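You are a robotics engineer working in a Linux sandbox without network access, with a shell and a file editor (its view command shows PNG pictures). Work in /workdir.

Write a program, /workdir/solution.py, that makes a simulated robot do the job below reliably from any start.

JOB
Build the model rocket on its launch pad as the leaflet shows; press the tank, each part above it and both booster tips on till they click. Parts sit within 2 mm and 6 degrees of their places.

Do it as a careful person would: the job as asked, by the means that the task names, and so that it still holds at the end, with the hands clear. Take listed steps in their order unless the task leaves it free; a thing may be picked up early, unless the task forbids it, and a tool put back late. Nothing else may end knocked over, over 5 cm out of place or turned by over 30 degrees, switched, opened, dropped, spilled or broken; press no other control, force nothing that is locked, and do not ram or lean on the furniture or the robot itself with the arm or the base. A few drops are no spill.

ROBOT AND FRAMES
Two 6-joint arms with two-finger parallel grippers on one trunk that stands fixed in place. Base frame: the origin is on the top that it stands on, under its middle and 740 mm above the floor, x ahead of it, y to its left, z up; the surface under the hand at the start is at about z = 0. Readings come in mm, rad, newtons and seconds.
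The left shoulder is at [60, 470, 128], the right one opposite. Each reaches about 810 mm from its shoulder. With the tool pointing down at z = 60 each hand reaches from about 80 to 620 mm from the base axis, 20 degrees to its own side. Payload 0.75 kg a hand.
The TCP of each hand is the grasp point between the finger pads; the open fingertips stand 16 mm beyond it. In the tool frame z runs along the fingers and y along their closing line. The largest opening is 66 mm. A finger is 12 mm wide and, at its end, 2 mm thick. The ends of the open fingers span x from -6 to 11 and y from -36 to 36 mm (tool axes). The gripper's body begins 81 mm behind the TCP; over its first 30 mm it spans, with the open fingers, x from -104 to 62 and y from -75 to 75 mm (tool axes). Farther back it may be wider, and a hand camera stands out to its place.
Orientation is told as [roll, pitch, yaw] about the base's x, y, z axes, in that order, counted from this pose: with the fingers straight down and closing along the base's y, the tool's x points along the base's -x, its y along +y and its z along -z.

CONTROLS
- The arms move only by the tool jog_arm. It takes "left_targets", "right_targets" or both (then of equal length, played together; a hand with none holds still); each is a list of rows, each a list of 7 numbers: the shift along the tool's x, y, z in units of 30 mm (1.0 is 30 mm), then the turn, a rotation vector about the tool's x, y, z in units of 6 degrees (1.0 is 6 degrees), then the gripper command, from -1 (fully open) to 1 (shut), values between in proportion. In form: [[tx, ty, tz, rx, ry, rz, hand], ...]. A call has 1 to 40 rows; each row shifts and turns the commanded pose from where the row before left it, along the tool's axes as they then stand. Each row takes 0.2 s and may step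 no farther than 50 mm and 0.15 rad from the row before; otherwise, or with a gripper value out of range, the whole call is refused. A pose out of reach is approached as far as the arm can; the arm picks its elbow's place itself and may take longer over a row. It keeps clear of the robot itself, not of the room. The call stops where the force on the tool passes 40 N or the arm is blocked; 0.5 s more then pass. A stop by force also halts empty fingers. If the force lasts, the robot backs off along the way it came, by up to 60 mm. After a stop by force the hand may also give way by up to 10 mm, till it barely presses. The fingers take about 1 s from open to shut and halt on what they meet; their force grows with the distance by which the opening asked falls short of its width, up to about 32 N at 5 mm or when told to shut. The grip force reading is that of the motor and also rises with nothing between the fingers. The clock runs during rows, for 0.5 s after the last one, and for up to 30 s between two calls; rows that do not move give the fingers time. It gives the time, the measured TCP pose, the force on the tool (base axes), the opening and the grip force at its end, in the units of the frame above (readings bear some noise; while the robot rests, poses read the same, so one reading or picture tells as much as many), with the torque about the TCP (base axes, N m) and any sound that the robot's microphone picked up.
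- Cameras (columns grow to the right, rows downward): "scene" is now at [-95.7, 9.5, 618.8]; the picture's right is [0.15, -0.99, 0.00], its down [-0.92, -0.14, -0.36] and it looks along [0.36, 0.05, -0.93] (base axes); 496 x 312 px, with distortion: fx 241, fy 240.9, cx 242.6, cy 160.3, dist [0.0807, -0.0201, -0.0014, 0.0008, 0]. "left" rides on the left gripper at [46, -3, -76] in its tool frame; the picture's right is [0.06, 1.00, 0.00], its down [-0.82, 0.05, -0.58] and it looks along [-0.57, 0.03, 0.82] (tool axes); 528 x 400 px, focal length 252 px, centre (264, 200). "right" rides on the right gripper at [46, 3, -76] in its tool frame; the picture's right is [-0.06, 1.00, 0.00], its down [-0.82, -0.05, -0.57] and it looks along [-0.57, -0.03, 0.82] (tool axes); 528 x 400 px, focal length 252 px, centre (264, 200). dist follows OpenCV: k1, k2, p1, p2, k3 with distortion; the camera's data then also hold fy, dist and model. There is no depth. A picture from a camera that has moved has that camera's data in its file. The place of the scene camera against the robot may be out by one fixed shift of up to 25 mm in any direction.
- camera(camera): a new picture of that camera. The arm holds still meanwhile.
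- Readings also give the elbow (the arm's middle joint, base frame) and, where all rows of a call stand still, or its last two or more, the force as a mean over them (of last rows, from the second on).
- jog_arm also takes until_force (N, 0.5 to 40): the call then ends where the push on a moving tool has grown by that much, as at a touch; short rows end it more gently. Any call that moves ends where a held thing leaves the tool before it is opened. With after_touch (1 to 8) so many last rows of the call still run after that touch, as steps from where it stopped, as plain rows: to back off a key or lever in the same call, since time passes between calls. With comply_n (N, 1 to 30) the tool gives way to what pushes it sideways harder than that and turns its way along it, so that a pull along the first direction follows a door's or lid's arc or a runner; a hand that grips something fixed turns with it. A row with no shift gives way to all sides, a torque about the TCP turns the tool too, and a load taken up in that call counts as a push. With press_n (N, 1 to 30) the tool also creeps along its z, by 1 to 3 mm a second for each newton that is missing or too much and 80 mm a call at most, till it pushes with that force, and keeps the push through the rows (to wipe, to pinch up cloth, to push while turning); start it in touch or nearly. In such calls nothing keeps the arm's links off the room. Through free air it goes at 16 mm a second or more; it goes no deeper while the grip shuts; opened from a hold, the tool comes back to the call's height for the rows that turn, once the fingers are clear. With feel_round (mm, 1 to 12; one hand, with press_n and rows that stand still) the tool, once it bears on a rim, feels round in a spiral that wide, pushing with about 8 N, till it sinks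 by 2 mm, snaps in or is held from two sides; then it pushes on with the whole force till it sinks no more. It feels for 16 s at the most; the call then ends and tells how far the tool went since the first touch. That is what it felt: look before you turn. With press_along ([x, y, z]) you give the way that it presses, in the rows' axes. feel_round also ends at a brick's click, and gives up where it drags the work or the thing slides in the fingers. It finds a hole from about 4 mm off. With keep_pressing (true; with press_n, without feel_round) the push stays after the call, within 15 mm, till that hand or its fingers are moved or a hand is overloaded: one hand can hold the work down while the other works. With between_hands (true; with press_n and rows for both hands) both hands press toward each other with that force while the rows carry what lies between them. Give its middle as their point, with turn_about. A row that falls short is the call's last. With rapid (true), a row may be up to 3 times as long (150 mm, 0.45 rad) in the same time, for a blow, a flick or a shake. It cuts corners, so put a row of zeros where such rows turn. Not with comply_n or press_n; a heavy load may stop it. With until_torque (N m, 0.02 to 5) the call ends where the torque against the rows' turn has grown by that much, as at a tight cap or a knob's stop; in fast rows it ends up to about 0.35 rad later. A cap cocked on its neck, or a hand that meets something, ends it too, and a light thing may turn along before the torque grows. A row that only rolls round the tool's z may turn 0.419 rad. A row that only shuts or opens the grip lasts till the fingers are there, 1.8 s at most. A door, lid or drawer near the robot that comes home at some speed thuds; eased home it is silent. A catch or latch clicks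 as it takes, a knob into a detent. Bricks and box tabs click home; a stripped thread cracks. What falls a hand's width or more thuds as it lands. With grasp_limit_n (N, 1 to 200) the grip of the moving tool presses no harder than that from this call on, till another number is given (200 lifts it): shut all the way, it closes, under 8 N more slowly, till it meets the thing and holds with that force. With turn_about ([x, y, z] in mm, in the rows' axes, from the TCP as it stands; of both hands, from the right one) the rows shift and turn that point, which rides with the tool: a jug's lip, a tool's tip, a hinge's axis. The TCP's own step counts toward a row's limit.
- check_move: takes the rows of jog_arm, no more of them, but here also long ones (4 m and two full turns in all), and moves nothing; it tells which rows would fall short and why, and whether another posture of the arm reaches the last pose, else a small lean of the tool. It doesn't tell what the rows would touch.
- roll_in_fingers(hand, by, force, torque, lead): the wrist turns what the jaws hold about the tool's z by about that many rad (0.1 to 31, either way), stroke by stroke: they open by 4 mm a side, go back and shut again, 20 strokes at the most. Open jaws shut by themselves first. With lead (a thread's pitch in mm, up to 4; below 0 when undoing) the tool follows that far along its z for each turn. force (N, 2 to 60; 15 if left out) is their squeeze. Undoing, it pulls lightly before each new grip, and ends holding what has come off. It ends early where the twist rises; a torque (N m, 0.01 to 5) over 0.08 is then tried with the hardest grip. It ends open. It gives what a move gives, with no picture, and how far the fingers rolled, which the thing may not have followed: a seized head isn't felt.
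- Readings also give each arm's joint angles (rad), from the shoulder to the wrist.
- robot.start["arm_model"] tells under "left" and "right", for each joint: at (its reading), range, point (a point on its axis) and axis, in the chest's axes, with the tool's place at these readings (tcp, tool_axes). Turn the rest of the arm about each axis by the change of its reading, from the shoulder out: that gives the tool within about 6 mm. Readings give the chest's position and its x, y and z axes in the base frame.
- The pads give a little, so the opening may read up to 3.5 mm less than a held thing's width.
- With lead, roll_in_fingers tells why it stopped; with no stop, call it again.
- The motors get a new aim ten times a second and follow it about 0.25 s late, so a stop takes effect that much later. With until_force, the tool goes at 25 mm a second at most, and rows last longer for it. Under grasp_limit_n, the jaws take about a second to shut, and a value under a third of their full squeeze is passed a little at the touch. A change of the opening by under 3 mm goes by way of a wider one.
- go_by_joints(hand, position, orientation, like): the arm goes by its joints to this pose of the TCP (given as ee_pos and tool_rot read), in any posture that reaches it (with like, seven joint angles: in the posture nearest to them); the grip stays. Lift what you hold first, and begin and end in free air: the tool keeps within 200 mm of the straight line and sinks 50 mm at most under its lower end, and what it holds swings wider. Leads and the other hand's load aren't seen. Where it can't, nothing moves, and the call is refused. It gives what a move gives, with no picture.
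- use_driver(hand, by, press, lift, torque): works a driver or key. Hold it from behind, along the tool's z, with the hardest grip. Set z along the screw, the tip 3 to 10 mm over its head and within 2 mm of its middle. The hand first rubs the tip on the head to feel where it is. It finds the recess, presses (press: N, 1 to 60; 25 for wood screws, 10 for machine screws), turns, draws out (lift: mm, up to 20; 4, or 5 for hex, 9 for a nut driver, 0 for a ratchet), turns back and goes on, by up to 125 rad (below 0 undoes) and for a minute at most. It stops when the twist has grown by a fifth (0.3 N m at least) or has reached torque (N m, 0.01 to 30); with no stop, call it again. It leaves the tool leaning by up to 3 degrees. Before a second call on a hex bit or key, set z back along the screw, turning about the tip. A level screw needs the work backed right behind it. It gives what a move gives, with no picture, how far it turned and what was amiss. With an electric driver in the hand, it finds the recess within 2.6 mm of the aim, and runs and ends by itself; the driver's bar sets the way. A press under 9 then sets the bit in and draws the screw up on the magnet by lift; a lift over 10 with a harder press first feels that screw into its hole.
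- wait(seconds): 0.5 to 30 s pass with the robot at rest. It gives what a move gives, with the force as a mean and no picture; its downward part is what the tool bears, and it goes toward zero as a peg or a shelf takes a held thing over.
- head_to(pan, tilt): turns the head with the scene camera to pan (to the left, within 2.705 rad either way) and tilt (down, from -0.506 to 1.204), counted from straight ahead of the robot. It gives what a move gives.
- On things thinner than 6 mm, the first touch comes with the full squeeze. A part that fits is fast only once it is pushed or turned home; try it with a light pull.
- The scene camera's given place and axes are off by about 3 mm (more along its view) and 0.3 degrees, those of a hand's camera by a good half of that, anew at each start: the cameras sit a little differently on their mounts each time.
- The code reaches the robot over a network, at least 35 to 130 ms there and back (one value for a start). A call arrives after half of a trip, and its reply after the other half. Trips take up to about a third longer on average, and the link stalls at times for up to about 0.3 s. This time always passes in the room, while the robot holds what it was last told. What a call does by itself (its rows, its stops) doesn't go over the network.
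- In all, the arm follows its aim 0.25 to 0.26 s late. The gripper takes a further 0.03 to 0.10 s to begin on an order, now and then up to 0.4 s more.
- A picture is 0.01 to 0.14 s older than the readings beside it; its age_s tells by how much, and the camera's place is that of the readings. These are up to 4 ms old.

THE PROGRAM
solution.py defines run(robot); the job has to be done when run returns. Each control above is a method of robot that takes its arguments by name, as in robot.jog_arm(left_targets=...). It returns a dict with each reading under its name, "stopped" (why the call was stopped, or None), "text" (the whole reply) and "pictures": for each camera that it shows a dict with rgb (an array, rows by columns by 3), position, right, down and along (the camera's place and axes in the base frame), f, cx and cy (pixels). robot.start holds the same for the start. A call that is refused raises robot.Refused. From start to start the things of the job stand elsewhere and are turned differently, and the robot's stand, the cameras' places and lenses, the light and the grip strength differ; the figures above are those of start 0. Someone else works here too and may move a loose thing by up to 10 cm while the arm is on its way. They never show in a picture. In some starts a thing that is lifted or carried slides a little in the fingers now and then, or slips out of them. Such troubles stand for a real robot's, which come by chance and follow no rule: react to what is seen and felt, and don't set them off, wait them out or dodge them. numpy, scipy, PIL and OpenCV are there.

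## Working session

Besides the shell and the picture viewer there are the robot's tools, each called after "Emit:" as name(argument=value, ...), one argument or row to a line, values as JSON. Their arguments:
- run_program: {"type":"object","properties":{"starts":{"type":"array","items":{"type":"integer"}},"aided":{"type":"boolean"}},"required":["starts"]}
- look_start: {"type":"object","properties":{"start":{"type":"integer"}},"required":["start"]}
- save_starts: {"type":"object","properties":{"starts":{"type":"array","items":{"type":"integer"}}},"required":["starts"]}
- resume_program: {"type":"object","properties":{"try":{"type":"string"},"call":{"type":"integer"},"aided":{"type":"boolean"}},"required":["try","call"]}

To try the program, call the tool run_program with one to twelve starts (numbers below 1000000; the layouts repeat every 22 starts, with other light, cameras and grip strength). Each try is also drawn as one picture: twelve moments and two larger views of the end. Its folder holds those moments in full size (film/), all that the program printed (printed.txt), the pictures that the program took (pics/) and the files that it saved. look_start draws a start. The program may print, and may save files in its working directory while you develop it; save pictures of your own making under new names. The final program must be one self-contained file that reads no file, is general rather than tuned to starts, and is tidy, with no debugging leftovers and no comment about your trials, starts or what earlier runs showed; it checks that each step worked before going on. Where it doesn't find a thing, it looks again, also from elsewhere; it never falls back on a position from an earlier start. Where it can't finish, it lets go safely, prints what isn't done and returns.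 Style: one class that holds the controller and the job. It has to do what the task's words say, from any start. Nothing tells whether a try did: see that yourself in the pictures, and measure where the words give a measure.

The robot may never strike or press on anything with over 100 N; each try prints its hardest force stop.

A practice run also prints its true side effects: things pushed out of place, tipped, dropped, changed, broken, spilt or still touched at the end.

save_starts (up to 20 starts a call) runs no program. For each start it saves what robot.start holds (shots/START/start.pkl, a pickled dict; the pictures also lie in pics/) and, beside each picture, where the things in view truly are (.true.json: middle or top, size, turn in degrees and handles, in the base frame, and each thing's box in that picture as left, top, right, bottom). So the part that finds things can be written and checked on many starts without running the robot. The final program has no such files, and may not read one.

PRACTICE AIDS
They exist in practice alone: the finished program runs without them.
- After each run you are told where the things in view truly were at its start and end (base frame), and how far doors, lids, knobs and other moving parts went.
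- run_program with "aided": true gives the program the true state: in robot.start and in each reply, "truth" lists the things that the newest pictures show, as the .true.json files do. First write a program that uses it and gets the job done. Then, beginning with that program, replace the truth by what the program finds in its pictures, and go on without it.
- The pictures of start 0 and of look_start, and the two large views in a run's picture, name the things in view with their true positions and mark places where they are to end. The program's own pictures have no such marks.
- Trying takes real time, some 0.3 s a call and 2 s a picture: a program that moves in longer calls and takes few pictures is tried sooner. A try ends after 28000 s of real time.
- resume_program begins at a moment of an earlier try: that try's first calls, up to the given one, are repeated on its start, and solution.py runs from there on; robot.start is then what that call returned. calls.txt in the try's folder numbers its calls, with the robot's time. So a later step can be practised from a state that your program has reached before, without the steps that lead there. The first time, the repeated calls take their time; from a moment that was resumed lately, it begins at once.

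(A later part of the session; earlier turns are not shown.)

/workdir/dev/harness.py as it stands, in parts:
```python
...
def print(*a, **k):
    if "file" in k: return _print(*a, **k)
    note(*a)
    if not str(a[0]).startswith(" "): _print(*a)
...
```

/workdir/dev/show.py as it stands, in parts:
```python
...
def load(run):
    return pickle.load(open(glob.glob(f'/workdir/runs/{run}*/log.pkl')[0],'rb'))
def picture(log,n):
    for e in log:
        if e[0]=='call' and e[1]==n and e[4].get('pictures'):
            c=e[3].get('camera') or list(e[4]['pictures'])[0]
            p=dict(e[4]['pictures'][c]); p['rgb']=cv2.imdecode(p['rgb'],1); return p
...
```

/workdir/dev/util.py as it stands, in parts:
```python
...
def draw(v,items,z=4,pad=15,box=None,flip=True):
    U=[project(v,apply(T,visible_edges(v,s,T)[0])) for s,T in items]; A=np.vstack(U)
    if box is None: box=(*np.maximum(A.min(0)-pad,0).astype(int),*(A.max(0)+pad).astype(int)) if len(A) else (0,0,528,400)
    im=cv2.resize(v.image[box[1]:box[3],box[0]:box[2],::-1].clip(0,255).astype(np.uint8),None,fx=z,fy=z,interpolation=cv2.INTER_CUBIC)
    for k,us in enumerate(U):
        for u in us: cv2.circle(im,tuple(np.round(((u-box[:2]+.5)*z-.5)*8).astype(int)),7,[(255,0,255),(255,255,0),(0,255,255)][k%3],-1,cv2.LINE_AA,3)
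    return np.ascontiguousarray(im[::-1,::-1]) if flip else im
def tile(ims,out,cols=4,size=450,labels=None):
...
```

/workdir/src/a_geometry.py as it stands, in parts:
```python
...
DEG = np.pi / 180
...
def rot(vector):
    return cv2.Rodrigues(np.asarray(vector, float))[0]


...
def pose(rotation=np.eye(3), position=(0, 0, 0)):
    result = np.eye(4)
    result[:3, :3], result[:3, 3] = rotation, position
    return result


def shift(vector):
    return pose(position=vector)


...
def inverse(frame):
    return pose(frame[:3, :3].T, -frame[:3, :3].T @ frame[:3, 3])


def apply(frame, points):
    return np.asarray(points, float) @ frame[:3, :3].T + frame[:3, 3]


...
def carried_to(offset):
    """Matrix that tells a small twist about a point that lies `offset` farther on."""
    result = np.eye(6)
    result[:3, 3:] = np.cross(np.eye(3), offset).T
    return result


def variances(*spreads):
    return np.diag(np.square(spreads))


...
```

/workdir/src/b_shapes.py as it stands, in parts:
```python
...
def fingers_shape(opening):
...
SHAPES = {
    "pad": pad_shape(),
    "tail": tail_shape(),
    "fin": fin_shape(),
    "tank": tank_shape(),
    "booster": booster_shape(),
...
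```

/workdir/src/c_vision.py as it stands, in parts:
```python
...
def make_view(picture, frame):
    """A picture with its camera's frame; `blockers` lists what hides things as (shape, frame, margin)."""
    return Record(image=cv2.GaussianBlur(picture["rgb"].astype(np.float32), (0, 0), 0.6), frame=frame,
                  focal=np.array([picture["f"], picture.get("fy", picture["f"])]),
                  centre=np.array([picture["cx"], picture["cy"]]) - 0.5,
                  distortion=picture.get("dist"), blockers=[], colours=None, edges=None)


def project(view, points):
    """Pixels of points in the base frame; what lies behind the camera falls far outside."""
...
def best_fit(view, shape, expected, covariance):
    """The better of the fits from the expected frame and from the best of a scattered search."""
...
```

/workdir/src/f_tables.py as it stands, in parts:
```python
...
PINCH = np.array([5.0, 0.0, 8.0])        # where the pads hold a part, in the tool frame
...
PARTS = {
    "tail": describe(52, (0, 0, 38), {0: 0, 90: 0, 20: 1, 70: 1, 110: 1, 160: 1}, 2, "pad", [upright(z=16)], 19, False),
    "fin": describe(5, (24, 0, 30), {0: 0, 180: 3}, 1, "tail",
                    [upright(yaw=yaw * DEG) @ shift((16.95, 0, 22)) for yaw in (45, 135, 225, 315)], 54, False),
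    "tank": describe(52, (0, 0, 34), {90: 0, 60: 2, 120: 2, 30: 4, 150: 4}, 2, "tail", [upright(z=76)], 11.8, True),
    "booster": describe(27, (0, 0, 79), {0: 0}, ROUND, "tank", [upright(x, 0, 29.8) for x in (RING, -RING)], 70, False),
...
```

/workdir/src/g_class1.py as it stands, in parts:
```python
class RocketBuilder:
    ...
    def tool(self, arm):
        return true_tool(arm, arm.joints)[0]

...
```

View /workdir/pics/show.png

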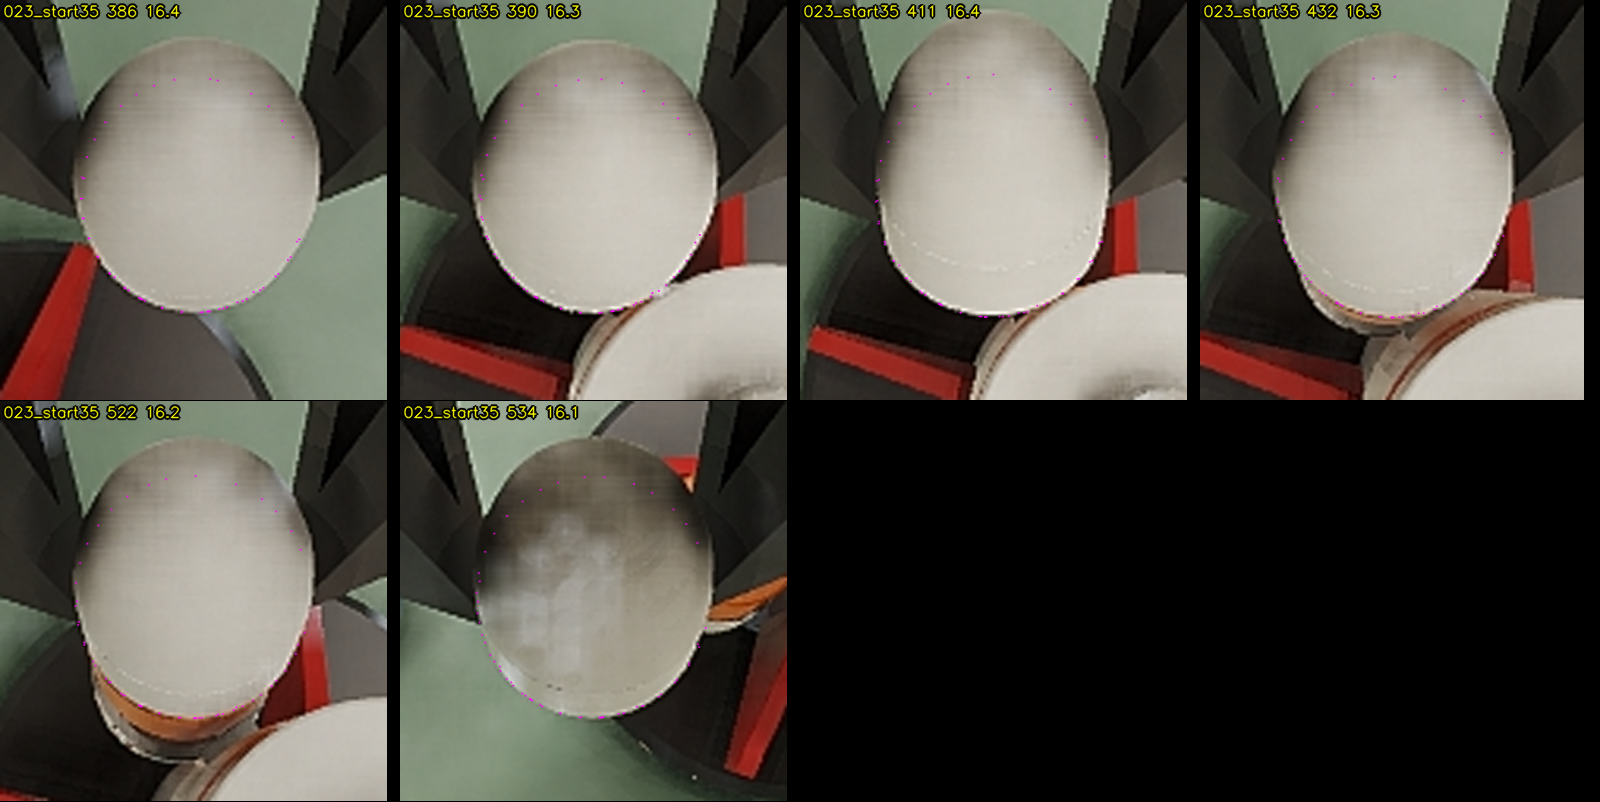

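```bash
cd /workdir; cat src/b_shapes.py src/c_vision.py
```

```text
# ------------------------------------------------------------------------------------ shapes
# A shape has edge samples (points, tangents), samples of round walls whose outline depends on
# the view, solids that hide edges (cones, hulls), and coloured convex patches.

SAMPLE_SPACING = 2.4
RING = 40.6                              # from the tank's axis to that of a booster


def new_shape():
    return Record(points=[], tangents=[], walls=[], cones=[], hulls=[], patches=[])


def planes(points):
    return np.unique(ConvexHull(points).equations.round(5), axis=0)


def rectangle(a, b, z):
    return [(a, b, z), (-a, b, z), (-a, -b, z), (a, -b, z)]


def circle(radius, z, count, x=0.0, y=0.0):
    angles = (np.arange(count) + 0.5) * 2 * np.pi / count
    return np.c_[x + radius * np.cos(angles), y + radius * np.sin(angles), np.full(count, z)]


def add_edges(shape, corners, closed=False):
    corners = np.array(corners, float)
    for start, end in zip(corners, np.roll(corners, -1, 0) if closed else corners[1:]):
        count = int(np.ceil(length(end - start) / SAMPLE_SPACING))
        shape.points += list(np.linspace(start, end, count + 2)[1:-1])
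        shape.tangents += [end - start] * count


def add_circles(shape, circles, x=0.0):
    for radius, z in circles:
        points = circle(radius, z, int(np.clip(2 * np.pi * radius / SAMPLE_SPACING, 20, 100)), x)
        shape.points += list(points)
        shape.tangents += list(np.cross(UP, points - (x, 0, z)))


def add_lathe(shape, profile, colour=None, x=0.0, bore=0.0, smooth=False):
    """Adds a solid of revolution from (radius, height) pairs; its corners show unless smooth."""
    for (r0, z0), (r1, z1) in zip(profile, profile[1:]):
        if z1 > z0:
            shape.cones.append((x, 0, r0, z0, r1, z1, bore))
            slope = (r1 - r0) / (z1 - z0)
            heights = np.arange(z0 + 0.5, z1, 0.8)
            shape.walls += [(x, 0, r0 + slope * (z - z0), z, slope) for z in heights]
    add_circles(shape, profile[:1] if smooth else profile, x)
    if colour:
        shape.patches.append((colour, np.vstack([circle(r, z, 16, x) for r, z in profile])))


def add_block(shape, corners, colour=None):
    shape.hulls.append(planes(corners))
    if colour:
        shape.patches.append((colour, np.array(corners, float)))


def add_peg(shape, colour, radius, foot, shoulder, top):
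    add_lathe(shape, [(radius, foot), (radius, shoulder), (radius - 1.35, top)], colour)


def add_key(shape, colour, foot, shoulder, top):
    levels = [rectangle(11, 7.1, foot), rectangle(11, 7.1, shoulder), rectangle(9.05, 5.15, top)]
    add_block(shape, sum(levels, []), colour)
    for level in levels:
        add_edges(shape, level, closed=True)
    for upright_edge in zip(levels[0], levels[1]):
        add_edges(shape, upright_edge)


def finished(shape):
    for field, width in (("points", 3), ("tangents", 3), ("walls", 5), ("cones", 7)):
        setattr(shape, field, np.array(getattr(shape, field), float).reshape(-1, width))
    shape.tangents /= np.linalg.norm(shape.tangents, axis=1, keepdims=True)
    shape.corners = np.vstack([points for _, points in shape.patches])
    shape.solids = [planes(points) for _, points in shape.patches]
    shape.middle = (shape.corners.min(0) + shape.corners.max(0)) / 2
    shape.radius = np.linalg.norm(shape.corners - shape.middle, axis=1).max()
    shape.height = shape.corners[:, 2].max()
    return shape


def joined(members):
    """One shape from (shape, upright frame) pairs."""
    whole = new_shape()
    for shape, frame in members:
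        turn, offset = frame[:3, :3], frame[:3, 3]
        whole.points += list(apply(frame, shape.points))
        whole.tangents += list(shape.tangents @ turn.T)
        for field, heights in (("walls", [3]), ("cones", [3, 5])):
            rows = getattr(shape, field).copy()
            rows[:, :2] = rows[:, :2] @ turn[:2, :2].T + offset[:2]
            rows[:, heights] += offset[2]
            getattr(whole, field).extend(rows)
        whole.hulls += [hull @ inverse(frame) for hull in shape.hulls]
        whole.patches += [(colour, apply(frame, points)) for colour, points in shape.patches]
    return finished(whole)


def pad_shape():
    shape = new_shape()
    add_lathe(shape, [(72, 0), (72, 11.2), (68.1, 15.8)], "black")
    add_key(shape, "black", 15.8, 32.4, 35.2)
    return finished(shape)


def tail_shape():
    shape = new_shape()
    add_lathe(shape, [(26, 0), (26, 60)], "grey", smooth=True)
    rim = [point for point in circle(26, 60, 64) if abs(point[0] * point[1]) < 328]
    shape.points += rim
    shape.tangents += list(np.cross(UP, rim))
    add_key(shape, "grey", 60, 69.5, 71.8)
    half = [(25.85, 2.82), (21.95, 2.82), (21.95, 5.35), (16.55, 5.35)]
    slot = [(x, y, 60) for x, y in half] + [(x, -y, 60) for x, y in half[::-1]]
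    mouth = [slot[0], (25.85, 2.82, 6), (25.85, -2.82, 6), slot[-1]]
    for quarter in range(4):
        for outline in (slot, mouth):
            add_edges(shape, apply(upright(yaw=(45 + 90 * quarter) * DEG), outline))
    return finished(shape)


def tank_shape():
    shape = new_shape()
    add_lathe(shape, [(26, 0), (26, 57.8)], "white")
    add_circles(shape, [(26, 44.2), (26, 50)])
    shape.patches.append(("red", np.vstack([circle(25, z, 6) for z in (44, 50)])))
    add_peg(shape, "white", 11.6, 57.8, 65.7, 67)
    for x in (RING, -RING):
        add_lathe(shape, [(14.5, 9.3), (14.5, 23.3)], "white", x, bore=11.4)
        add_circles(shape, [(11.6, 9.3), (11.3, 23.3)], x)
    return finished(shape)


def stage_shape(colour, profile, peg_radius, socket):
    shape = new_shape()
    add_circles(shape, [(socket, 0)])
    add_lathe(shape, profile, colour)
    top = profile[-1][1]
    add_peg(shape, colour, peg_radius, top, top + 7.8, top + 9)
    return finished(shape)


def cone_shape(colour, radius, skirt, height, socket):
    """A dome on a short skirt; its outline is sampled finely, as views from above need that."""
    shape = new_shape()
    rise = np.linspace(0, 0.999, 240)
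    radii, heights = radius * np.sqrt(1 - rise ** 2), skirt + rise * (height - skirt)
    add_lathe(shape, [(radius, 0), *zip(radii[::34], heights[::34])], colour, smooth=True)
    shape.walls = [wall for wall in shape.walls if wall[3] < skirt]
    shape.walls += [(0, 0, *wall) for wall in zip(radii, heights, np.gradient(radii, heights))]
    add_circles(shape, [(radius, skirt), (socket, 0)])
    return finished(shape)


def booster_shape():
    shape = new_shape()
    add_lathe(shape, [(8.5, 0), (6, 9.6)], "black", smooth=True)
    add_lathe(shape, [(8.2, 9.6), (10.8, 13), (10.8, 70.3)], "orange")
    add_lathe(shape, [(13.5, 70.3), (13.5, 87.7)], "orange")
    add_peg(shape, "orange", 6.85, 87.7, 94.5, 96)
    return finished(shape)


def fin_shape():
    """The origin lies under the back of the bar, and x runs along the blade."""
    shape = new_shape()
    bar = [[(inset, 5 - inset, z), (inset, inset - 5, z), (4.6 - inset, inset - 5, z),
            (4.6 - inset, 5 - inset, z)] for inset, z in ((0, 54), (0, 2), (1.3, 0))]
    add_block(shape, sum(bar, []), "red")
    for level in bar:
        add_edges(shape, [level[3], *level[:3]])
    for upright_edge in zip(bar[0], bar[1]):
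        add_edges(shape, upright_edge)
    faces = [[(4.6, 2 * y, 54), (4.6, y, 54), (11.1, y, 54), (49.9, y, 17.8), (49.9, y, 2), (4.6, y, 2)]
             for y in (2.5, -2.5)]
    soles = [[(48.6, y, 0), (4.6, y, 0)] for y in (1.2, -1.2)]
    add_block(shape, faces[0][1:] + faces[1][1:] + soles[0] + soles[1], "red")
    for outline in faces + soles + list(zip(faces[0][2:4], faces[1][2:4])):
        add_edges(shape, outline)
    return finished(shape)


def rack_shape():
    shape = new_shape()
    add_block(shape, rectangle(35, 92, 0) + rectangle(35, 92, 5), "grey")
    add_edges(shape, rectangle(35, 92, 5), closed=True)
    return finished(shape)


def stand_shape():
    shape = new_shape()
    add_block(shape, rectangle(60, 28, 0) + rectangle(60, 28, 5), "grey")
    for x in (30, -30):
        add_lathe(shape, [(15, 5), (15, 35)], "grey", x)
    return finished(shape)


def leaflet_shape():
    """The origin lies under the middle of the front edge, and x runs to the back."""
    shape = new_shape()
    add_block(shape, [(x, y, z) for x, z in ((0, 0), (96.5, 265), (193, 0)) for y in (210, -210)], "white")
    return finished(shape)


def leaflet_foot_shape():
    """The leaflet's lowest strip with the table round it, by which it is found."""
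    shape = new_shape()
    add_block(shape, [(x, y, z) for x in (-25, 18) for y in (245, -245) for z in (-1, 0)], "table")
    add_block(shape, [(x, y, z) for x, z in ((0, 0), (18, 0), (9, 25)) for y in (210, -210)], "pale")
    return finished(shape)


def finger_corners(opening, side):
    """Corners of a finger's cross-sections from its end to its root, in the tool frame."""
    sections = (((0.5, 10.5), (0, 2.5), 14), ((-21, 21), (4, 24), -40),
                ((-23, 30), (2.5, 29), -48), ((-25, 32), (2.5, 35), -78))
    return [np.array([(x, side * (opening / 2 + y), z) for x in xs for y in ys]) for xs, ys, z in sections]


def fingers_shape(opening):
    shape = new_shape()
    for side in (1, -1):
        sections = finger_corners(opening, side)
        for pair in zip(sections, sections[1:]):
            add_block(shape, np.vstack(pair), "black")
    return finished(shape)


SHAPES = {
    "pad": pad_shape(),
    "tail": tail_shape(),
    "fin": fin_shape(),
    "tank": tank_shape(),
    "booster": booster_shape(),
    "tip": cone_shape("white", 13.5, 8.5, 30, 7.5),
    "adapter": stage_shape("black", [(26, 0), (26, 10), (19, 22)], 11.1, 12.3),
    "upper stage": stage_shape("blue", [(19, 0), (19, 40)], 9, 11.8),
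    "nose": cone_shape("red", 19, 10.5, 48, 9.7),
    "rack": rack_shape(),
    "stand": stand_shape(),
    "leaflet": leaflet_shape(),
}
LEAFLET_FOOT = leaflet_foot_shape()
RACK_PLACES = [shift((-24.5, y, 5)) for y in (-69, -23, 23, 69)]


# ------------------------------------------------------------------------------------ vision

def camera_frame(picture):
    axes = np.c_[picture["right"], picture["down"], picture["along"]]
    return pose(Rotation.from_matrix(axes).as_matrix(), picture["position"])


def make_view(picture, frame):
    """A picture with its camera's frame; `blockers` lists what hides things as (shape, frame, margin)."""
    return Record(image=cv2.GaussianBlur(picture["rgb"].astype(np.float32), (0, 0), 0.6), frame=frame,
                  focal=np.array([picture["f"], picture.get("fy", picture["f"])]),
                  centre=np.array([picture["cx"], picture["cy"]]) - 0.5,
                  distortion=picture.get("dist"), blockers=[], colours=None, edges=None)


def project(view, points):
    """Pixels of points in the base frame; what lies behind the camera falls far outside."""
    local = (points - view.frame[:3, 3]) @ view.frame[:3, :3]
    flat = np.where(local[..., 2:] > 10, local[..., :2] / np.maximum(local[..., 2:], 10), 9.0)
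    if view.distortion is not None:
        k1, k2, p1, p2, k3 = view.distortion
        x, y = flat[..., :1], flat[..., 1:]
        square = np.minimum(x * x + y * y, 3.0)
        flat = (flat * (1 + square * (k1 + square * (k2 + square * k3)) + 2 * (p1 * y + p2 * x))
                + square * np.array([p2, p1]))
    return flat * view.focal + view.centre


def in_picture(view, pixels, margin=3):
    height, width = view.image.shape[:2]
    return ((pixels > margin) & (pixels < np.array([width, height]) - 1 - margin)).all(-1)


def hidden_by(shape, points, eye, margin=-0.25):
    """Which of the points the shape, grown by a margin, hides from the eye (all in its frame)."""
    rays = eye - points
    hidden = np.zeros(len(points), bool)
    if len(shape.cones):
        cx, cy, r0, z0, r1, z1, bore = shape.cones.T[:, None, :]
        x, y, z = points[:, :1] - cx, points[:, 1:2] - cy, points[:, 2:]
        dx, dy, dz = rays[:, :1], rays[:, 1:2], rays[:, 2:] + 1e-9
        ends = (z0 - max(margin, -0.05) - z) / dz, (z1 + max(margin, -0.05) - z) / dz
        first, last = np.maximum(np.minimum(*ends), 0), np.minimum(np.maximum(*ends), 1)

        def radius(t):
            return np.hypot(x + t * dx, y + t * dy)

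        run, slope = dx * dx + dy * dy + 1e-9, (r1 - r0) / (z1 - z0)
        nearest, gain = -(x * dx + y * dy) / run, slope * dz
        deepest = nearest + gain * radius(nearest) / np.sqrt(run * np.maximum(run - gain ** 2, 1e-9))
        deepest = np.clip(deepest, first, last)
        inside = radius(deepest) < r0 + slope * (z + deepest * dz - z0) + margin
        off_bore = np.maximum(radius(first), radius(last)) > bore - margin * (bore > 0)
        hidden |= ((last > first) & inside & off_bore).any(1)
    for hull in shape.hulls:
        approach = rays @ hull[:, :3].T + 1e-12
        t = (margin - points @ hull[:, :3].T - hull[:, 3]) / approach
        hidden |= np.where(approach < 0, t, 0).max(1).clip(0) < np.where(approach > 0, t, 1).min(1).clip(None, 1)
    return hidden


def unblocked(view, points):
    """Which of the points (base frame) lie in the picture with no blocker in front of them."""
    free = in_picture(view, project(view, points))
    for shape, frame, margin in view.blockers:
        back = inverse(frame)
        free[free] = ~hidden_by(shape, apply(back, points[free]), apply(back, view.frame[:3, 3]), margin)
    return free


def visible_edges(view, shape, frame):
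    """The edge and outline samples that the view shows, and their tangents, in the shape's frame."""
    eye = apply(inverse(frame), view.frame[:3, 3])
    centres, (radii, heights, slopes) = shape.walls[:, :2], shape.walls[:, 2:].T
    toward = eye[:2] - centres
    cosine = (radii + slopes * (eye[2] - heights)) / (np.hypot(*toward.T) + 1e-9)
    points, tangents, seen = [shape.points], [shape.tangents], np.abs(cosine) < 1
    for side in (1, -1) if seen.any() else ():
        angles = np.arctan2(toward[seen, 1], toward[seen, 0]) + side * np.arccos(cosine[seen])
        outward = np.c_[np.cos(angles), np.sin(angles)]
        outline = np.c_[centres[seen] + outward * radii[seen, None], heights[seen]]
        walked = np.cumsum(np.linalg.norm(np.diff(outline, axis=0, prepend=outline[:1]), axis=1))
        spaced = np.unique(walked // SAMPLE_SPACING, return_index=True)[1]
        along = np.cross(np.c_[outward, -slopes[seen]], eye - outline)[spaced]
        points.append(outline[spaced])
        tangents.append(along / np.linalg.norm(along, axis=1, keepdims=True))
    points, tangents = np.vstack(points), np.vstack(tangents)
    shown = unblocked(view, apply(frame, points))
    shown[shown] = ~hidden_by(shape, points[shown], eye)
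    return points[shown], tangents[shown]


def edge_normals(view, points, tangents):
    """Pixels of edge samples (base frame) and the edges' normals in the picture."""
    pixels = project(view, points)
    along = project(view, points + 0.01 * tangents) - pixels
    return pixels, along[:, ::-1] * (1, -1) / (np.linalg.norm(along, axis=1, keepdims=True) + 1e-12)


def edge_maps(view):
    """How clearly each pixel has an edge across each of eight directions: a coarse and a fine stack."""
    if view.edges is None:
        across, down = (cv2.Sobel(view.image, -1, *order) / 8 for order in ((1, 0), (0, 1)))
        xx, xy, yy = (np.einsum("ijk,ijk->ij", a, b) for a, b in ((across, across), (across, down), (down, down)))
        clarity, heading = (xx + yy) / (xx + yy + 16), np.arctan2(2 * xy, xx - yy)
        layers = [clarity * (0.5 + 0.5 * np.cos(heading - index * np.pi / 4)) ** 6 for index in range(8)]
        view.edges = [np.array([cv2.GaussianBlur(layer, (0, 0), blur) - cv2.blur(layer, (25, 25)) for layer in layers])
                      for blur in (2.5, 1.0)]
    return view.edges


def scatter_search(view, shape, frame, covariance):
    """Tries the shape at many frames scattered by the covariance and gives the one that suits best."""
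    points, tangents = visible_edges(view, shape, frame)
    if len(points) < 12:
        return frame
    turn, stride = frame[:3, :3], len(points) // 130 + 1
    normals = edge_normals(view, apply(frame, points[::stride]), tangents[::stride] @ turn.T)[1]
    layers = np.round(np.arctan2(normals[:, 1], normals[:, 0]) * 8 / np.pi).astype(int) % 8
    coarse, fine = edge_maps(view)
    spread, chance, best = np.linalg.cholesky(covariance), np.random.default_rng(0), np.zeros((1, 6))
    for count, scale, maps in ((2000, 1.4, coarse), (800, 0.35, coarse), (800, 0.15, fine)):
        draws = np.resize(best, (count, 6)) + scale * chance.standard_normal((count, 6))
        twists = draws @ spread.T
        placed = Rotation.from_rotvec(twists[:, 3:]).as_matrix() @ turn @ points[::stride].T
        pixels = project(view, placed.transpose(0, 2, 1) + (frame[:3, 3] + twists[:, :3])[:, None])
        columns, rows = np.clip(pixels + 0.5, 0, np.array(maps.shape[:0:-1]) - 1).astype(int).T
        scores = maps[layers[:, None], rows, columns].mean(0) - 0.0005 * (draws ** 2).sum(1)
        best = draws[np.argsort(-scores)[:20]]
    return nudge(frame, spread @ best[0])


def edges_across(view, pixels, normals, reach):
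    """Offsets and weights of the strongest picture edges along each normal."""
    steps = np.arange(-reach - 1, reach + 1.01, 0.5)
    profile = 0
    for aside in (-1, 0, 1):
        grid = (pixels + aside * normals[:, ::-1] * (-1, 1))[:, None] + steps[:, None] * normals[:, None]
        profile = profile + cv2.remap(view.image, grid.astype(np.float32), None, cv2.INTER_CUBIC,
                                      borderMode=cv2.BORDER_REPLICATE) / 3
    contrast = np.linalg.norm(profile[:, 2:] - profile[:, :-2], axis=2)
    before, here, after = contrast[:, :-2], contrast[:, 1:-1], contrast[:, 2:]
    strongest = cv2.dilate(contrast, np.ones((1, 11), np.uint8))[:, 1:-1] + 1e-6
    weights = ((here > before) & (here >= after)) * here ** 2 / (here ** 2 + 36) * (here / strongest) ** 2
    offsets = steps[2:-2] + 0.25 * (before - after) / np.minimum(before - 2 * here + after, -1e-6)
    best = np.argsort(-weights, 1)[:, :5]
    return np.take_along_axis(offsets, best, 1), np.take_along_axis(weights, best, 1)


def fit_edges(view, shape, start, expected, covariance, blurs=(4, 2, 1, 0.5)):
    """Moves a shape from `start` till its edges lie on those of the picture.

    `expected` and `covariance` are the prior. The result has the frame, the share of edges that
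    matched (score; samples that coincide in the picture count as one), and the picture's own
    information matrix and pull about the frame's origin.
    """
    frame, prior = start, np.linalg.inv(covariance)
    for blur in blurs:
        points, tangents = visible_edges(view, shape, frame)
        if len(points) < 12:
            return Record(frame=frame, score=0.0, matched=0.0)
        placed = apply(frame, points)
        pixels, normals = edge_normals(view, placed, tangents @ frame[:3, :3].T)
        offsets, strengths = edges_across(view, pixels, normals, np.ceil(2.5 * blur + 1))
        local = apply(inverse(view.frame), placed)
        slopes = np.c_[normals, -(normals * local[:, :2]).sum(1) / local[:, 2]] * view.focal[0] / local[:, 2:]
        slopes = slopes @ view.frame[:3, :3].T
        jacobian = np.c_[slopes, np.cross(placed - frame[:3, 3], slopes)]
        for _ in range(5):
            gaps = offsets - ((project(view, apply(frame, points)) - pixels) * normals).sum(1)[:, None]
            shares = strengths * np.exp(-0.5 * (gaps / blur) ** 2)
            total = shares.sum(1)
            weights = total / (total + 0.1)
            weighted = jacobian.T * weights / (2 * blur) ** 2
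            information, pull = weighted @ jacobian, weighted @ ((shares * gaps).sum(1) / (total + 1e-9))
            step = np.linalg.solve(information + prior, pull + prior @ twist_between(frame, expected))
            frame = nudge(frame, step)
    apart = np.linalg.norm(pixels - pixels[:, None], axis=2) * local[:, 2] / view.focal[0]
    crowding = np.exp(-2 * (apart / SAMPLE_SPACING) ** 2).sum(0)
    return Record(frame=frame, expected=expected, score=np.average(weights, weights=1 / crowding),
                  matched=weights.sum(), information=information, pull=pull - information @ step)


def best_fit(view, shape, expected, covariance):
    """The better of the fits from the expected frame and from the best of a scattered search."""
    scattered = scatter_search(view, shape, expected, covariance)
    fits = [fit_edges(view, shape, expected, expected, covariance),
            fit_edges(view, shape, scattered, expected, covariance, (2, 1, 0.5))]
    return max(fits, key=lambda fit: fit.score)
```

```bash
cd /workdir/dev; cat t_grip.py; cat t_swing.py; cat util.py | head -70
```

```text
from util import *
import sys
kind=sys.argv[1]; G=[g for g in pickle.load(open('/tmp/grips.pkl','rb')) if g['kind']==kind and g['idx']<2]
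import util
exec(open(sys.argv[2]).read(),vars(util)) if len(sys.argv)>2 else None
def check(g,prior):
    p=dict(g['pic']); p['rgb']=cv2.imdecode(p['rgb'],1); v=make_view(p,g['cam']); tool=g['tool']; v.blockers=[(fingers_shape(g['width']),tool,2.0)]
    spread = carried_to(tool[:3, :3] @ (prior[:3, 3] - PINCH)) @ np.kron(np.eye(2), tool[:3, :3])
    firm, slid = (best_fit(v, SHAPES[kind], tool @ prior, spread @ variances(*s) @ spread.T) for s in ((1.2, 1.8, 1.2, 0.012, 0.02, 0.03), (4, 1.8, 6, 0.02, 0.15, 0.05)))
    fit = slid if slid.score > firm.score + 0.05 else firm
    return inverse(tool)@fit.frame, fit.score, fit.matched, fit is slid
rng=np.random.default_rng(0); rows=[]
for g in G:
    F=g['first']; a=np.arcsin(F[0,2])/DEG; nom=round(a/10)*10
    prior=shift(PINCH)@pose(rot((0,(a-nom)*DEG,0)),(0,0,0))@shift(-PINCH)@F
    if abs(np.arcsin(prior[0,2])/DEG-nom)>0.1: prior=shift(PINCH)@pose(rot((0,-(a-nom)*DEG,0)),(0,0,0))@shift(-PINCH)@F
    prior=shift(rng.normal(0,0.6,3))@prior
    R,s,m,sl=check(g,prior); rows.append((g['run'],g['n'],g['ep'],nom,np.arcsin(R[0,2])/DEG-nom,R[:3,3],s,m,sl))
for nom in sorted({r[3] for r in rows}):
    Q=[r for r in rows if r[3]==nom]; d=np.array([r[4] for r in Q])
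    pairs=np.array([b[5]-a[5] for a,b in zip(Q,Q[1:]) if a[0]==b[0] and a[2]==b[2]]).reshape(-1,3)
    print(-nom,len(Q),'pitch med %.2f'%np.median(d),'>1:',(abs(d)>1).sum(),'slid',sum(r[8] for r in Q),'score %.2f min %.2f'%(np.mean([r[6] for r in Q]),min(r[6] for r in Q)),'matched min %.0f'%min(r[7] for r in Q),'pair rms',np.sqrt((pairs**2).mean(0)) if len(pairs) else '', 'pair>1', (np.hypot(*pairs[:,:2].T)>1).sum())
print([(r[0][:3]+r[0][9:],r[1],float(round(r[4],1))) for r in rows if abs(r[4])>1])
from util import *
G=pickle.load(open('/tmp/grips.pkl','rb'))
def check(g,prior):
    kind=g['kind']
    p=dict(g['pic']); p['rgb']=cv2.imdecode(p['rgb'],1); v=make_view(p,g['cam']); tool=g['tool']; v.blockers=[(fingers_shape(g['width']),tool,2.0)]
    def fit_from(tilt,spreads):
        grip = pose(rot((0, tilt, 0)), PINCH) @ shift(-PINCH) @ prior
        spread = carried_to(tool[:3, :3] @ (grip[:3, 3] - PINCH)) @ np.kron(np.eye(2), tool[:3, :3])
        return best_fit(v, SHAPES[kind], tool @ grip, spread @ variances(*spreads) @ spread.T)
    L=(4, 1.8, 6, 0.02, 0.15, 0.05)
    return [fit_from(0,(1.2, 1.8, 1.2, 0.012, 0.02, 0.03))]+[fit_from(t,L) for t in (0,.3,-.3,.6,-.6)]
def err(g,f,true): 
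    R=inverse(g['tool'])@f.frame; return length(R[:3,3]-true[:3,3])
for g in G:
    if not g['ok']:
        print(g['run'],g['n'],g['kind'],[f"{f.score:.2f}/{f.matched:.0f}/{np.arcsin((inverse(g['tool'])@f.frame)[0,2])/DEG:.0f}" for f in check(g,g['held'][1])])
rng=np.random.default_rng(int(sys.argv[1]))
for kind in list(PARTS)[int(sys.argv[1])::2]:
    Q=[g for g in G if g['kind']==kind and g['ok']]
    for i in rng.choice(len(Q),8,replace=False):
        g=Q[i]; t=rng.choice([0,.25,-.25,.45,-.45,.65,-.65]); true=g['held'][1]
        prior=shift(rng.normal(0,1,3)*(2,.3,2))@pose(rot((0, t, 0)), PINCH) @ shift(-PINCH) @ true
        print(kind,t,' '.join(f"{f.score:.2f}/{f.matched:.0f}/{err(g,f,true):.0f}" for f in check(g,prior)))
import sys,pickle,json,glob,time
exec(''.join(open(f).read() for f in sorted(glob.glob('/workdir/src/[a-f]_*.py'))))
np.set_printoptions(suppress=True,linewidth=200,precision=2)
KIND={'launch pad':'pad','tail section':'tail','fin':'fin','fuel tank':'tank','booster':'booster','booster tip':'tip','stage adapter':'adapter','upper stage':'upper stage','nose cone':'nose','fin rack':'rack','booster stand':'stand','leaflet':'leaflet'}
def true_frame(t):
    T=upright(*t['centre'][:2],t['foot_top_z'][0],t['yaw']*DEG); k=KIND[t['name']]
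    return T@shift((-25,0,0)) if k=='fin' else T@upright(yaw=90*DEG)@shift((-96.5,0,0)) if k=='leaflet' else T@upright(yaw=90*DEG) if k=='rack' else T
def shot(n):
    s=pickle.load(open(f'/workdir/shots/{n}/start.pkl','rb')); out={}
    for f in sorted(glob.glob(f'/workdir/shots/{n}/pics/*.true.json')):
        for t in json.load(open(f))['things']: out[(t['name'],tuple(t['centre']))]=t
    return s,[(KIND[t['name']],true_frame(t)) for t in out.values()]
def draw(v,items,z=4,pad=15,box=None,flip=True):
    U=[project(v,apply(T,visible_edges(v,s,T)[0])) for s,T in items]; A=np.vstack(U)
    if box is None: box=(*np.maximum(A.min(0)-pad,0).astype(int),*(A.max(0)+pad).astype(int)) if len(A) else (0,0,528,400)
    im=cv2.resize(v.image[box[1]:box[3],box[0]:box[2],::-1].clip(0,255).astype(np.uint8),None,fx=z,fy=z,interpolation=cv2.INTER_CUBIC)
    for k,us in enumerate(U):
        for u in us: cv2.circle(im,tuple(np.round(((u-box[:2]+.5)*z-.5)*8).astype(int)),7,[(255,0,255),(255,255,0),(0,255,255)][k%3],-1,cv2.LINE_AA,3)
    return np.ascontiguousarray(im[::-1,::-1]) if flip else im
def tile(ims,out,cols=4,size=450,labels=None):
    t=[]; H=max(int(size*i.shape[0]/max(i.shape[:2]))+1 for i in ims)
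    for k,im in enumerate(ims):
        f=size/max(im.shape[:2]); im=cv2.resize(im,None,fx=f,fy=f,interpolation=cv2.INTER_AREA)[:H,:size]
        b=np.zeros((H,size,3),np.uint8); b[:im.shape[0],:im.shape[1]]=im
        if labels: cv2.putText(b,str(labels[k]),(3,16),0,0.5,(0,0,0),3,cv2.LINE_AA); cv2.putText(b,str(labels[k]),(3,16),0,0.5,(0,255,255),1,cv2.LINE_AA)
        t.append(b)
    while len(t)%cols: t.append(0*t[0])
    cv2.imwrite(out,np.vstack([np.hstack(t[j:j+cols]) for j in range(0,len(t),cols)]))
```

```bash
cd /workdir/dev; cat > t_one.py <<'EOF'
from show import *
run,n=sys.argv[1].split(':'); n=int(n); log=load(run); p=picture(log,n)
d=[e[3] for e in log if e[0]=='fit' and e[1]==n and e[2]=='grip'][0]
prev=[e[3] for e in log if e[0]=='fit' and e[1]<n and e[2]=='locate' and e[3]['kind']==d['kind']][-1]
first=inverse(prev['tool'])@prev['frame']; print(first[:3,3], np.arcsin(first[0,2])/DEG, apply(first,PARTS[d['kind']].hold)-PINCH)
kind=d['kind']; tool=d['tool']; v=make_view(p,d['cam']); v.blockers=[(fingers_shape(d['width']),tool,2.0)]
def fit_from(tilt,spreads):
    grip = pose(rot((0, tilt, 0)), PINCH) @ shift(-PINCH) @ first
    spread = carried_to(tool[:3, :3] @ (grip[:3, 3] - PINCH)) @ np.kron(np.eye(2), tool[:3, :3])
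    return best_fit(v, SHAPES[kind], tool @ grip, spread @ variances(*spreads) @ spread.T)
L=(4, 1.8, 6, 0.02, 0.15, 0.05)
F=[Record(frame=tool@first,score=0,matched=0),fit_from(0,(1.2, 1.8, 1.2, 0.012, 0.02, 0.03))]+[fit_from(t,L) for t in (0,.3,-.3,.6,-.6)]
ims=[];labs=[]
U=project(v,apply(F[1].frame,SHAPES[kind].corners)); box=(*(U.min(0)-20).astype(int),*(U.max(0)+20).astype(int))
for f in F:
    g=inverse(tool)@f.frame
    ims.append(draw(v,[(SHAPES[kind],f.frame)],z=5,box=box)); labs.append(f"{f.score:.2f}/{f.matched:.0f} {np.arcsin(g[0,2])/DEG:.1f} {(apply(g,PARTS[kind].hold)-PINCH).round(1)}")
tile(ims,'/workdir/pics/show.png',4,420,labs)
EOF
python t_one.py 023_start35:386
```

```text
[ 3.02 -0.89 19.28] 9.878530016356358 [-0.09 -0.9   0.45]
```

View /workdir/pics/show.png

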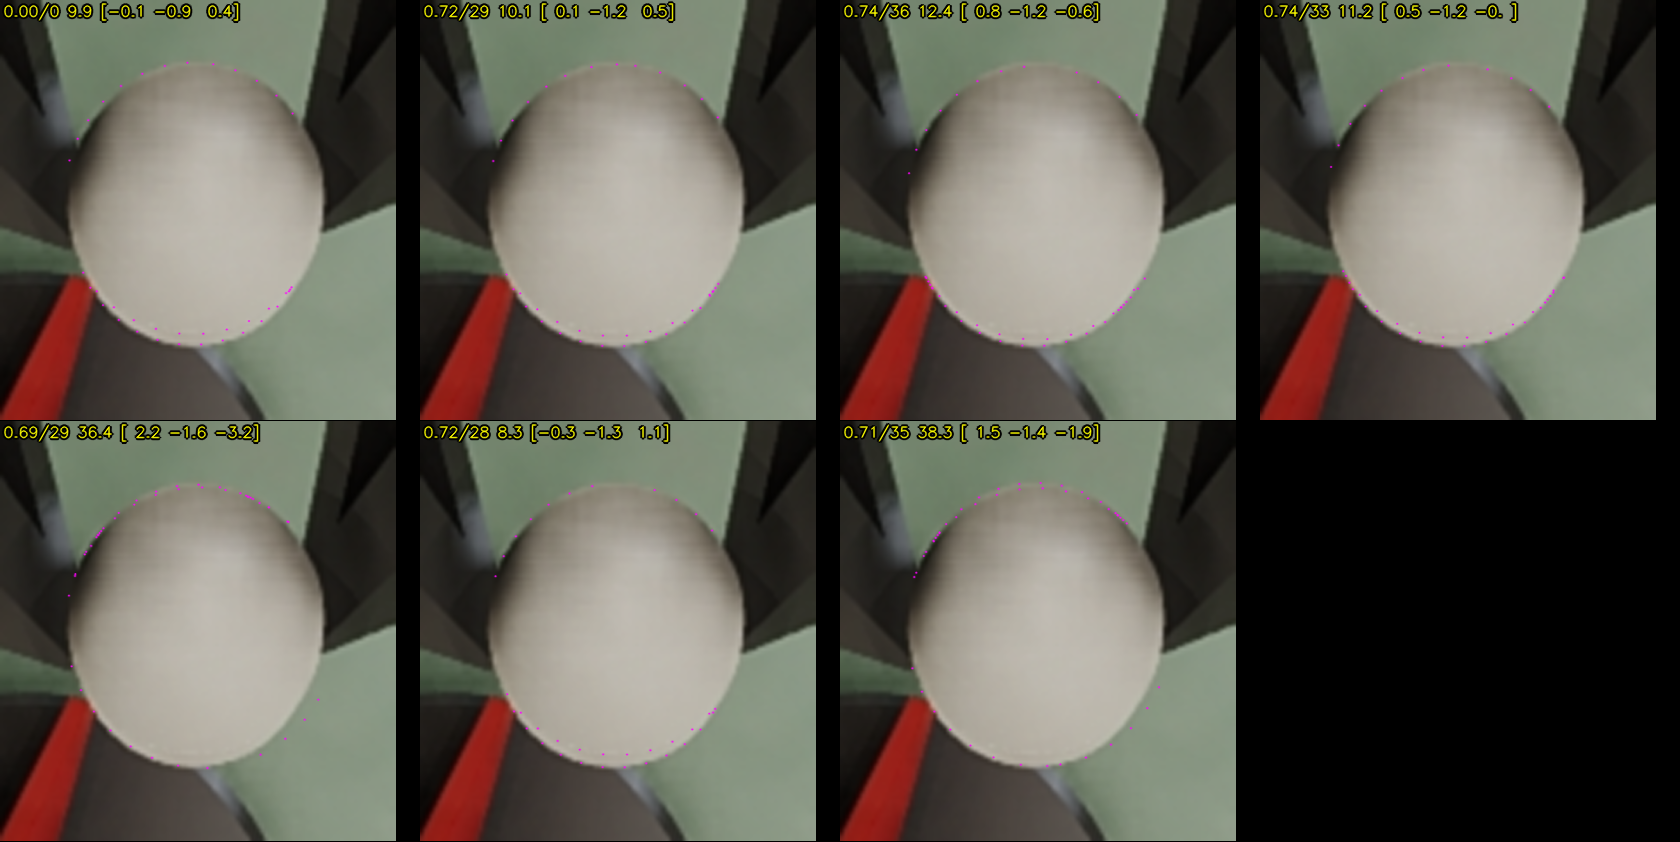

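```bash
cd /workdir/dev; grep -l "grips.pkl" *.py; ls -la /tmp/grips.pkl; ls ../runs | wc -l; du -sh ../runs; nproc; free -g | head -2; grep -h "  grip" ../runs/02[13]*/trace.txt | awk '{print $4}' | sort | uniq -c; cat $(grep -l "dump.*grips" *.py)
```

```text
mk_grips.py
t_cover.py
t_grip.py
t_swing.py
-rw-r--r-- 1 agent agent 285976027 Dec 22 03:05 /tmp/grips.pkl
96
5.9G	../runs
2
               total        used        free      shared  buff/cache   available
Mem:               3           0           3           0           0           3
     44 adapter
    202 booster
    222 fin
     44 nose
     48 tail
     50 tank
    235 tip
     44 upper
from util import *
out=[]
for f in sorted(glob.glob('/workdir/runs/0[12][1257]_*/log.pkl')):
    if '011_' in f or '012_' in f: continue
    log=pickle.load(open(f,'rb')); pics={e[1]:e[4]['pictures'] for e in log if e[0]=='call' and e[2]=='camera'}
    shut=[e[1] for e in log if e[0]=='call' and e[2]=='jog_arm' and any(k.endswith('targets') and v[-1][6]<0.99 for k,v in e[3].items())]
    last=None;idx=0
    for e in log:
        if e[0]=='fit' and e[2]=='grip':
            r=e[3]; ep=max([s for s in shut if s<e[1]],default=0)
            if ep!=last: first=r['held'][1]; idx=0; last=ep
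            out.append(dict(run=f.split('/')[3],n=e[1],idx=idx,ep=ep,first=first,pic=pics[e[1]][r['hand']],**{k:r[k] for k in ('kind','tool','cam','width','held','ok')})); idx+=1
pickle.dump(out,open('/tmp/grips.pkl','wb')); print(len(out))
```

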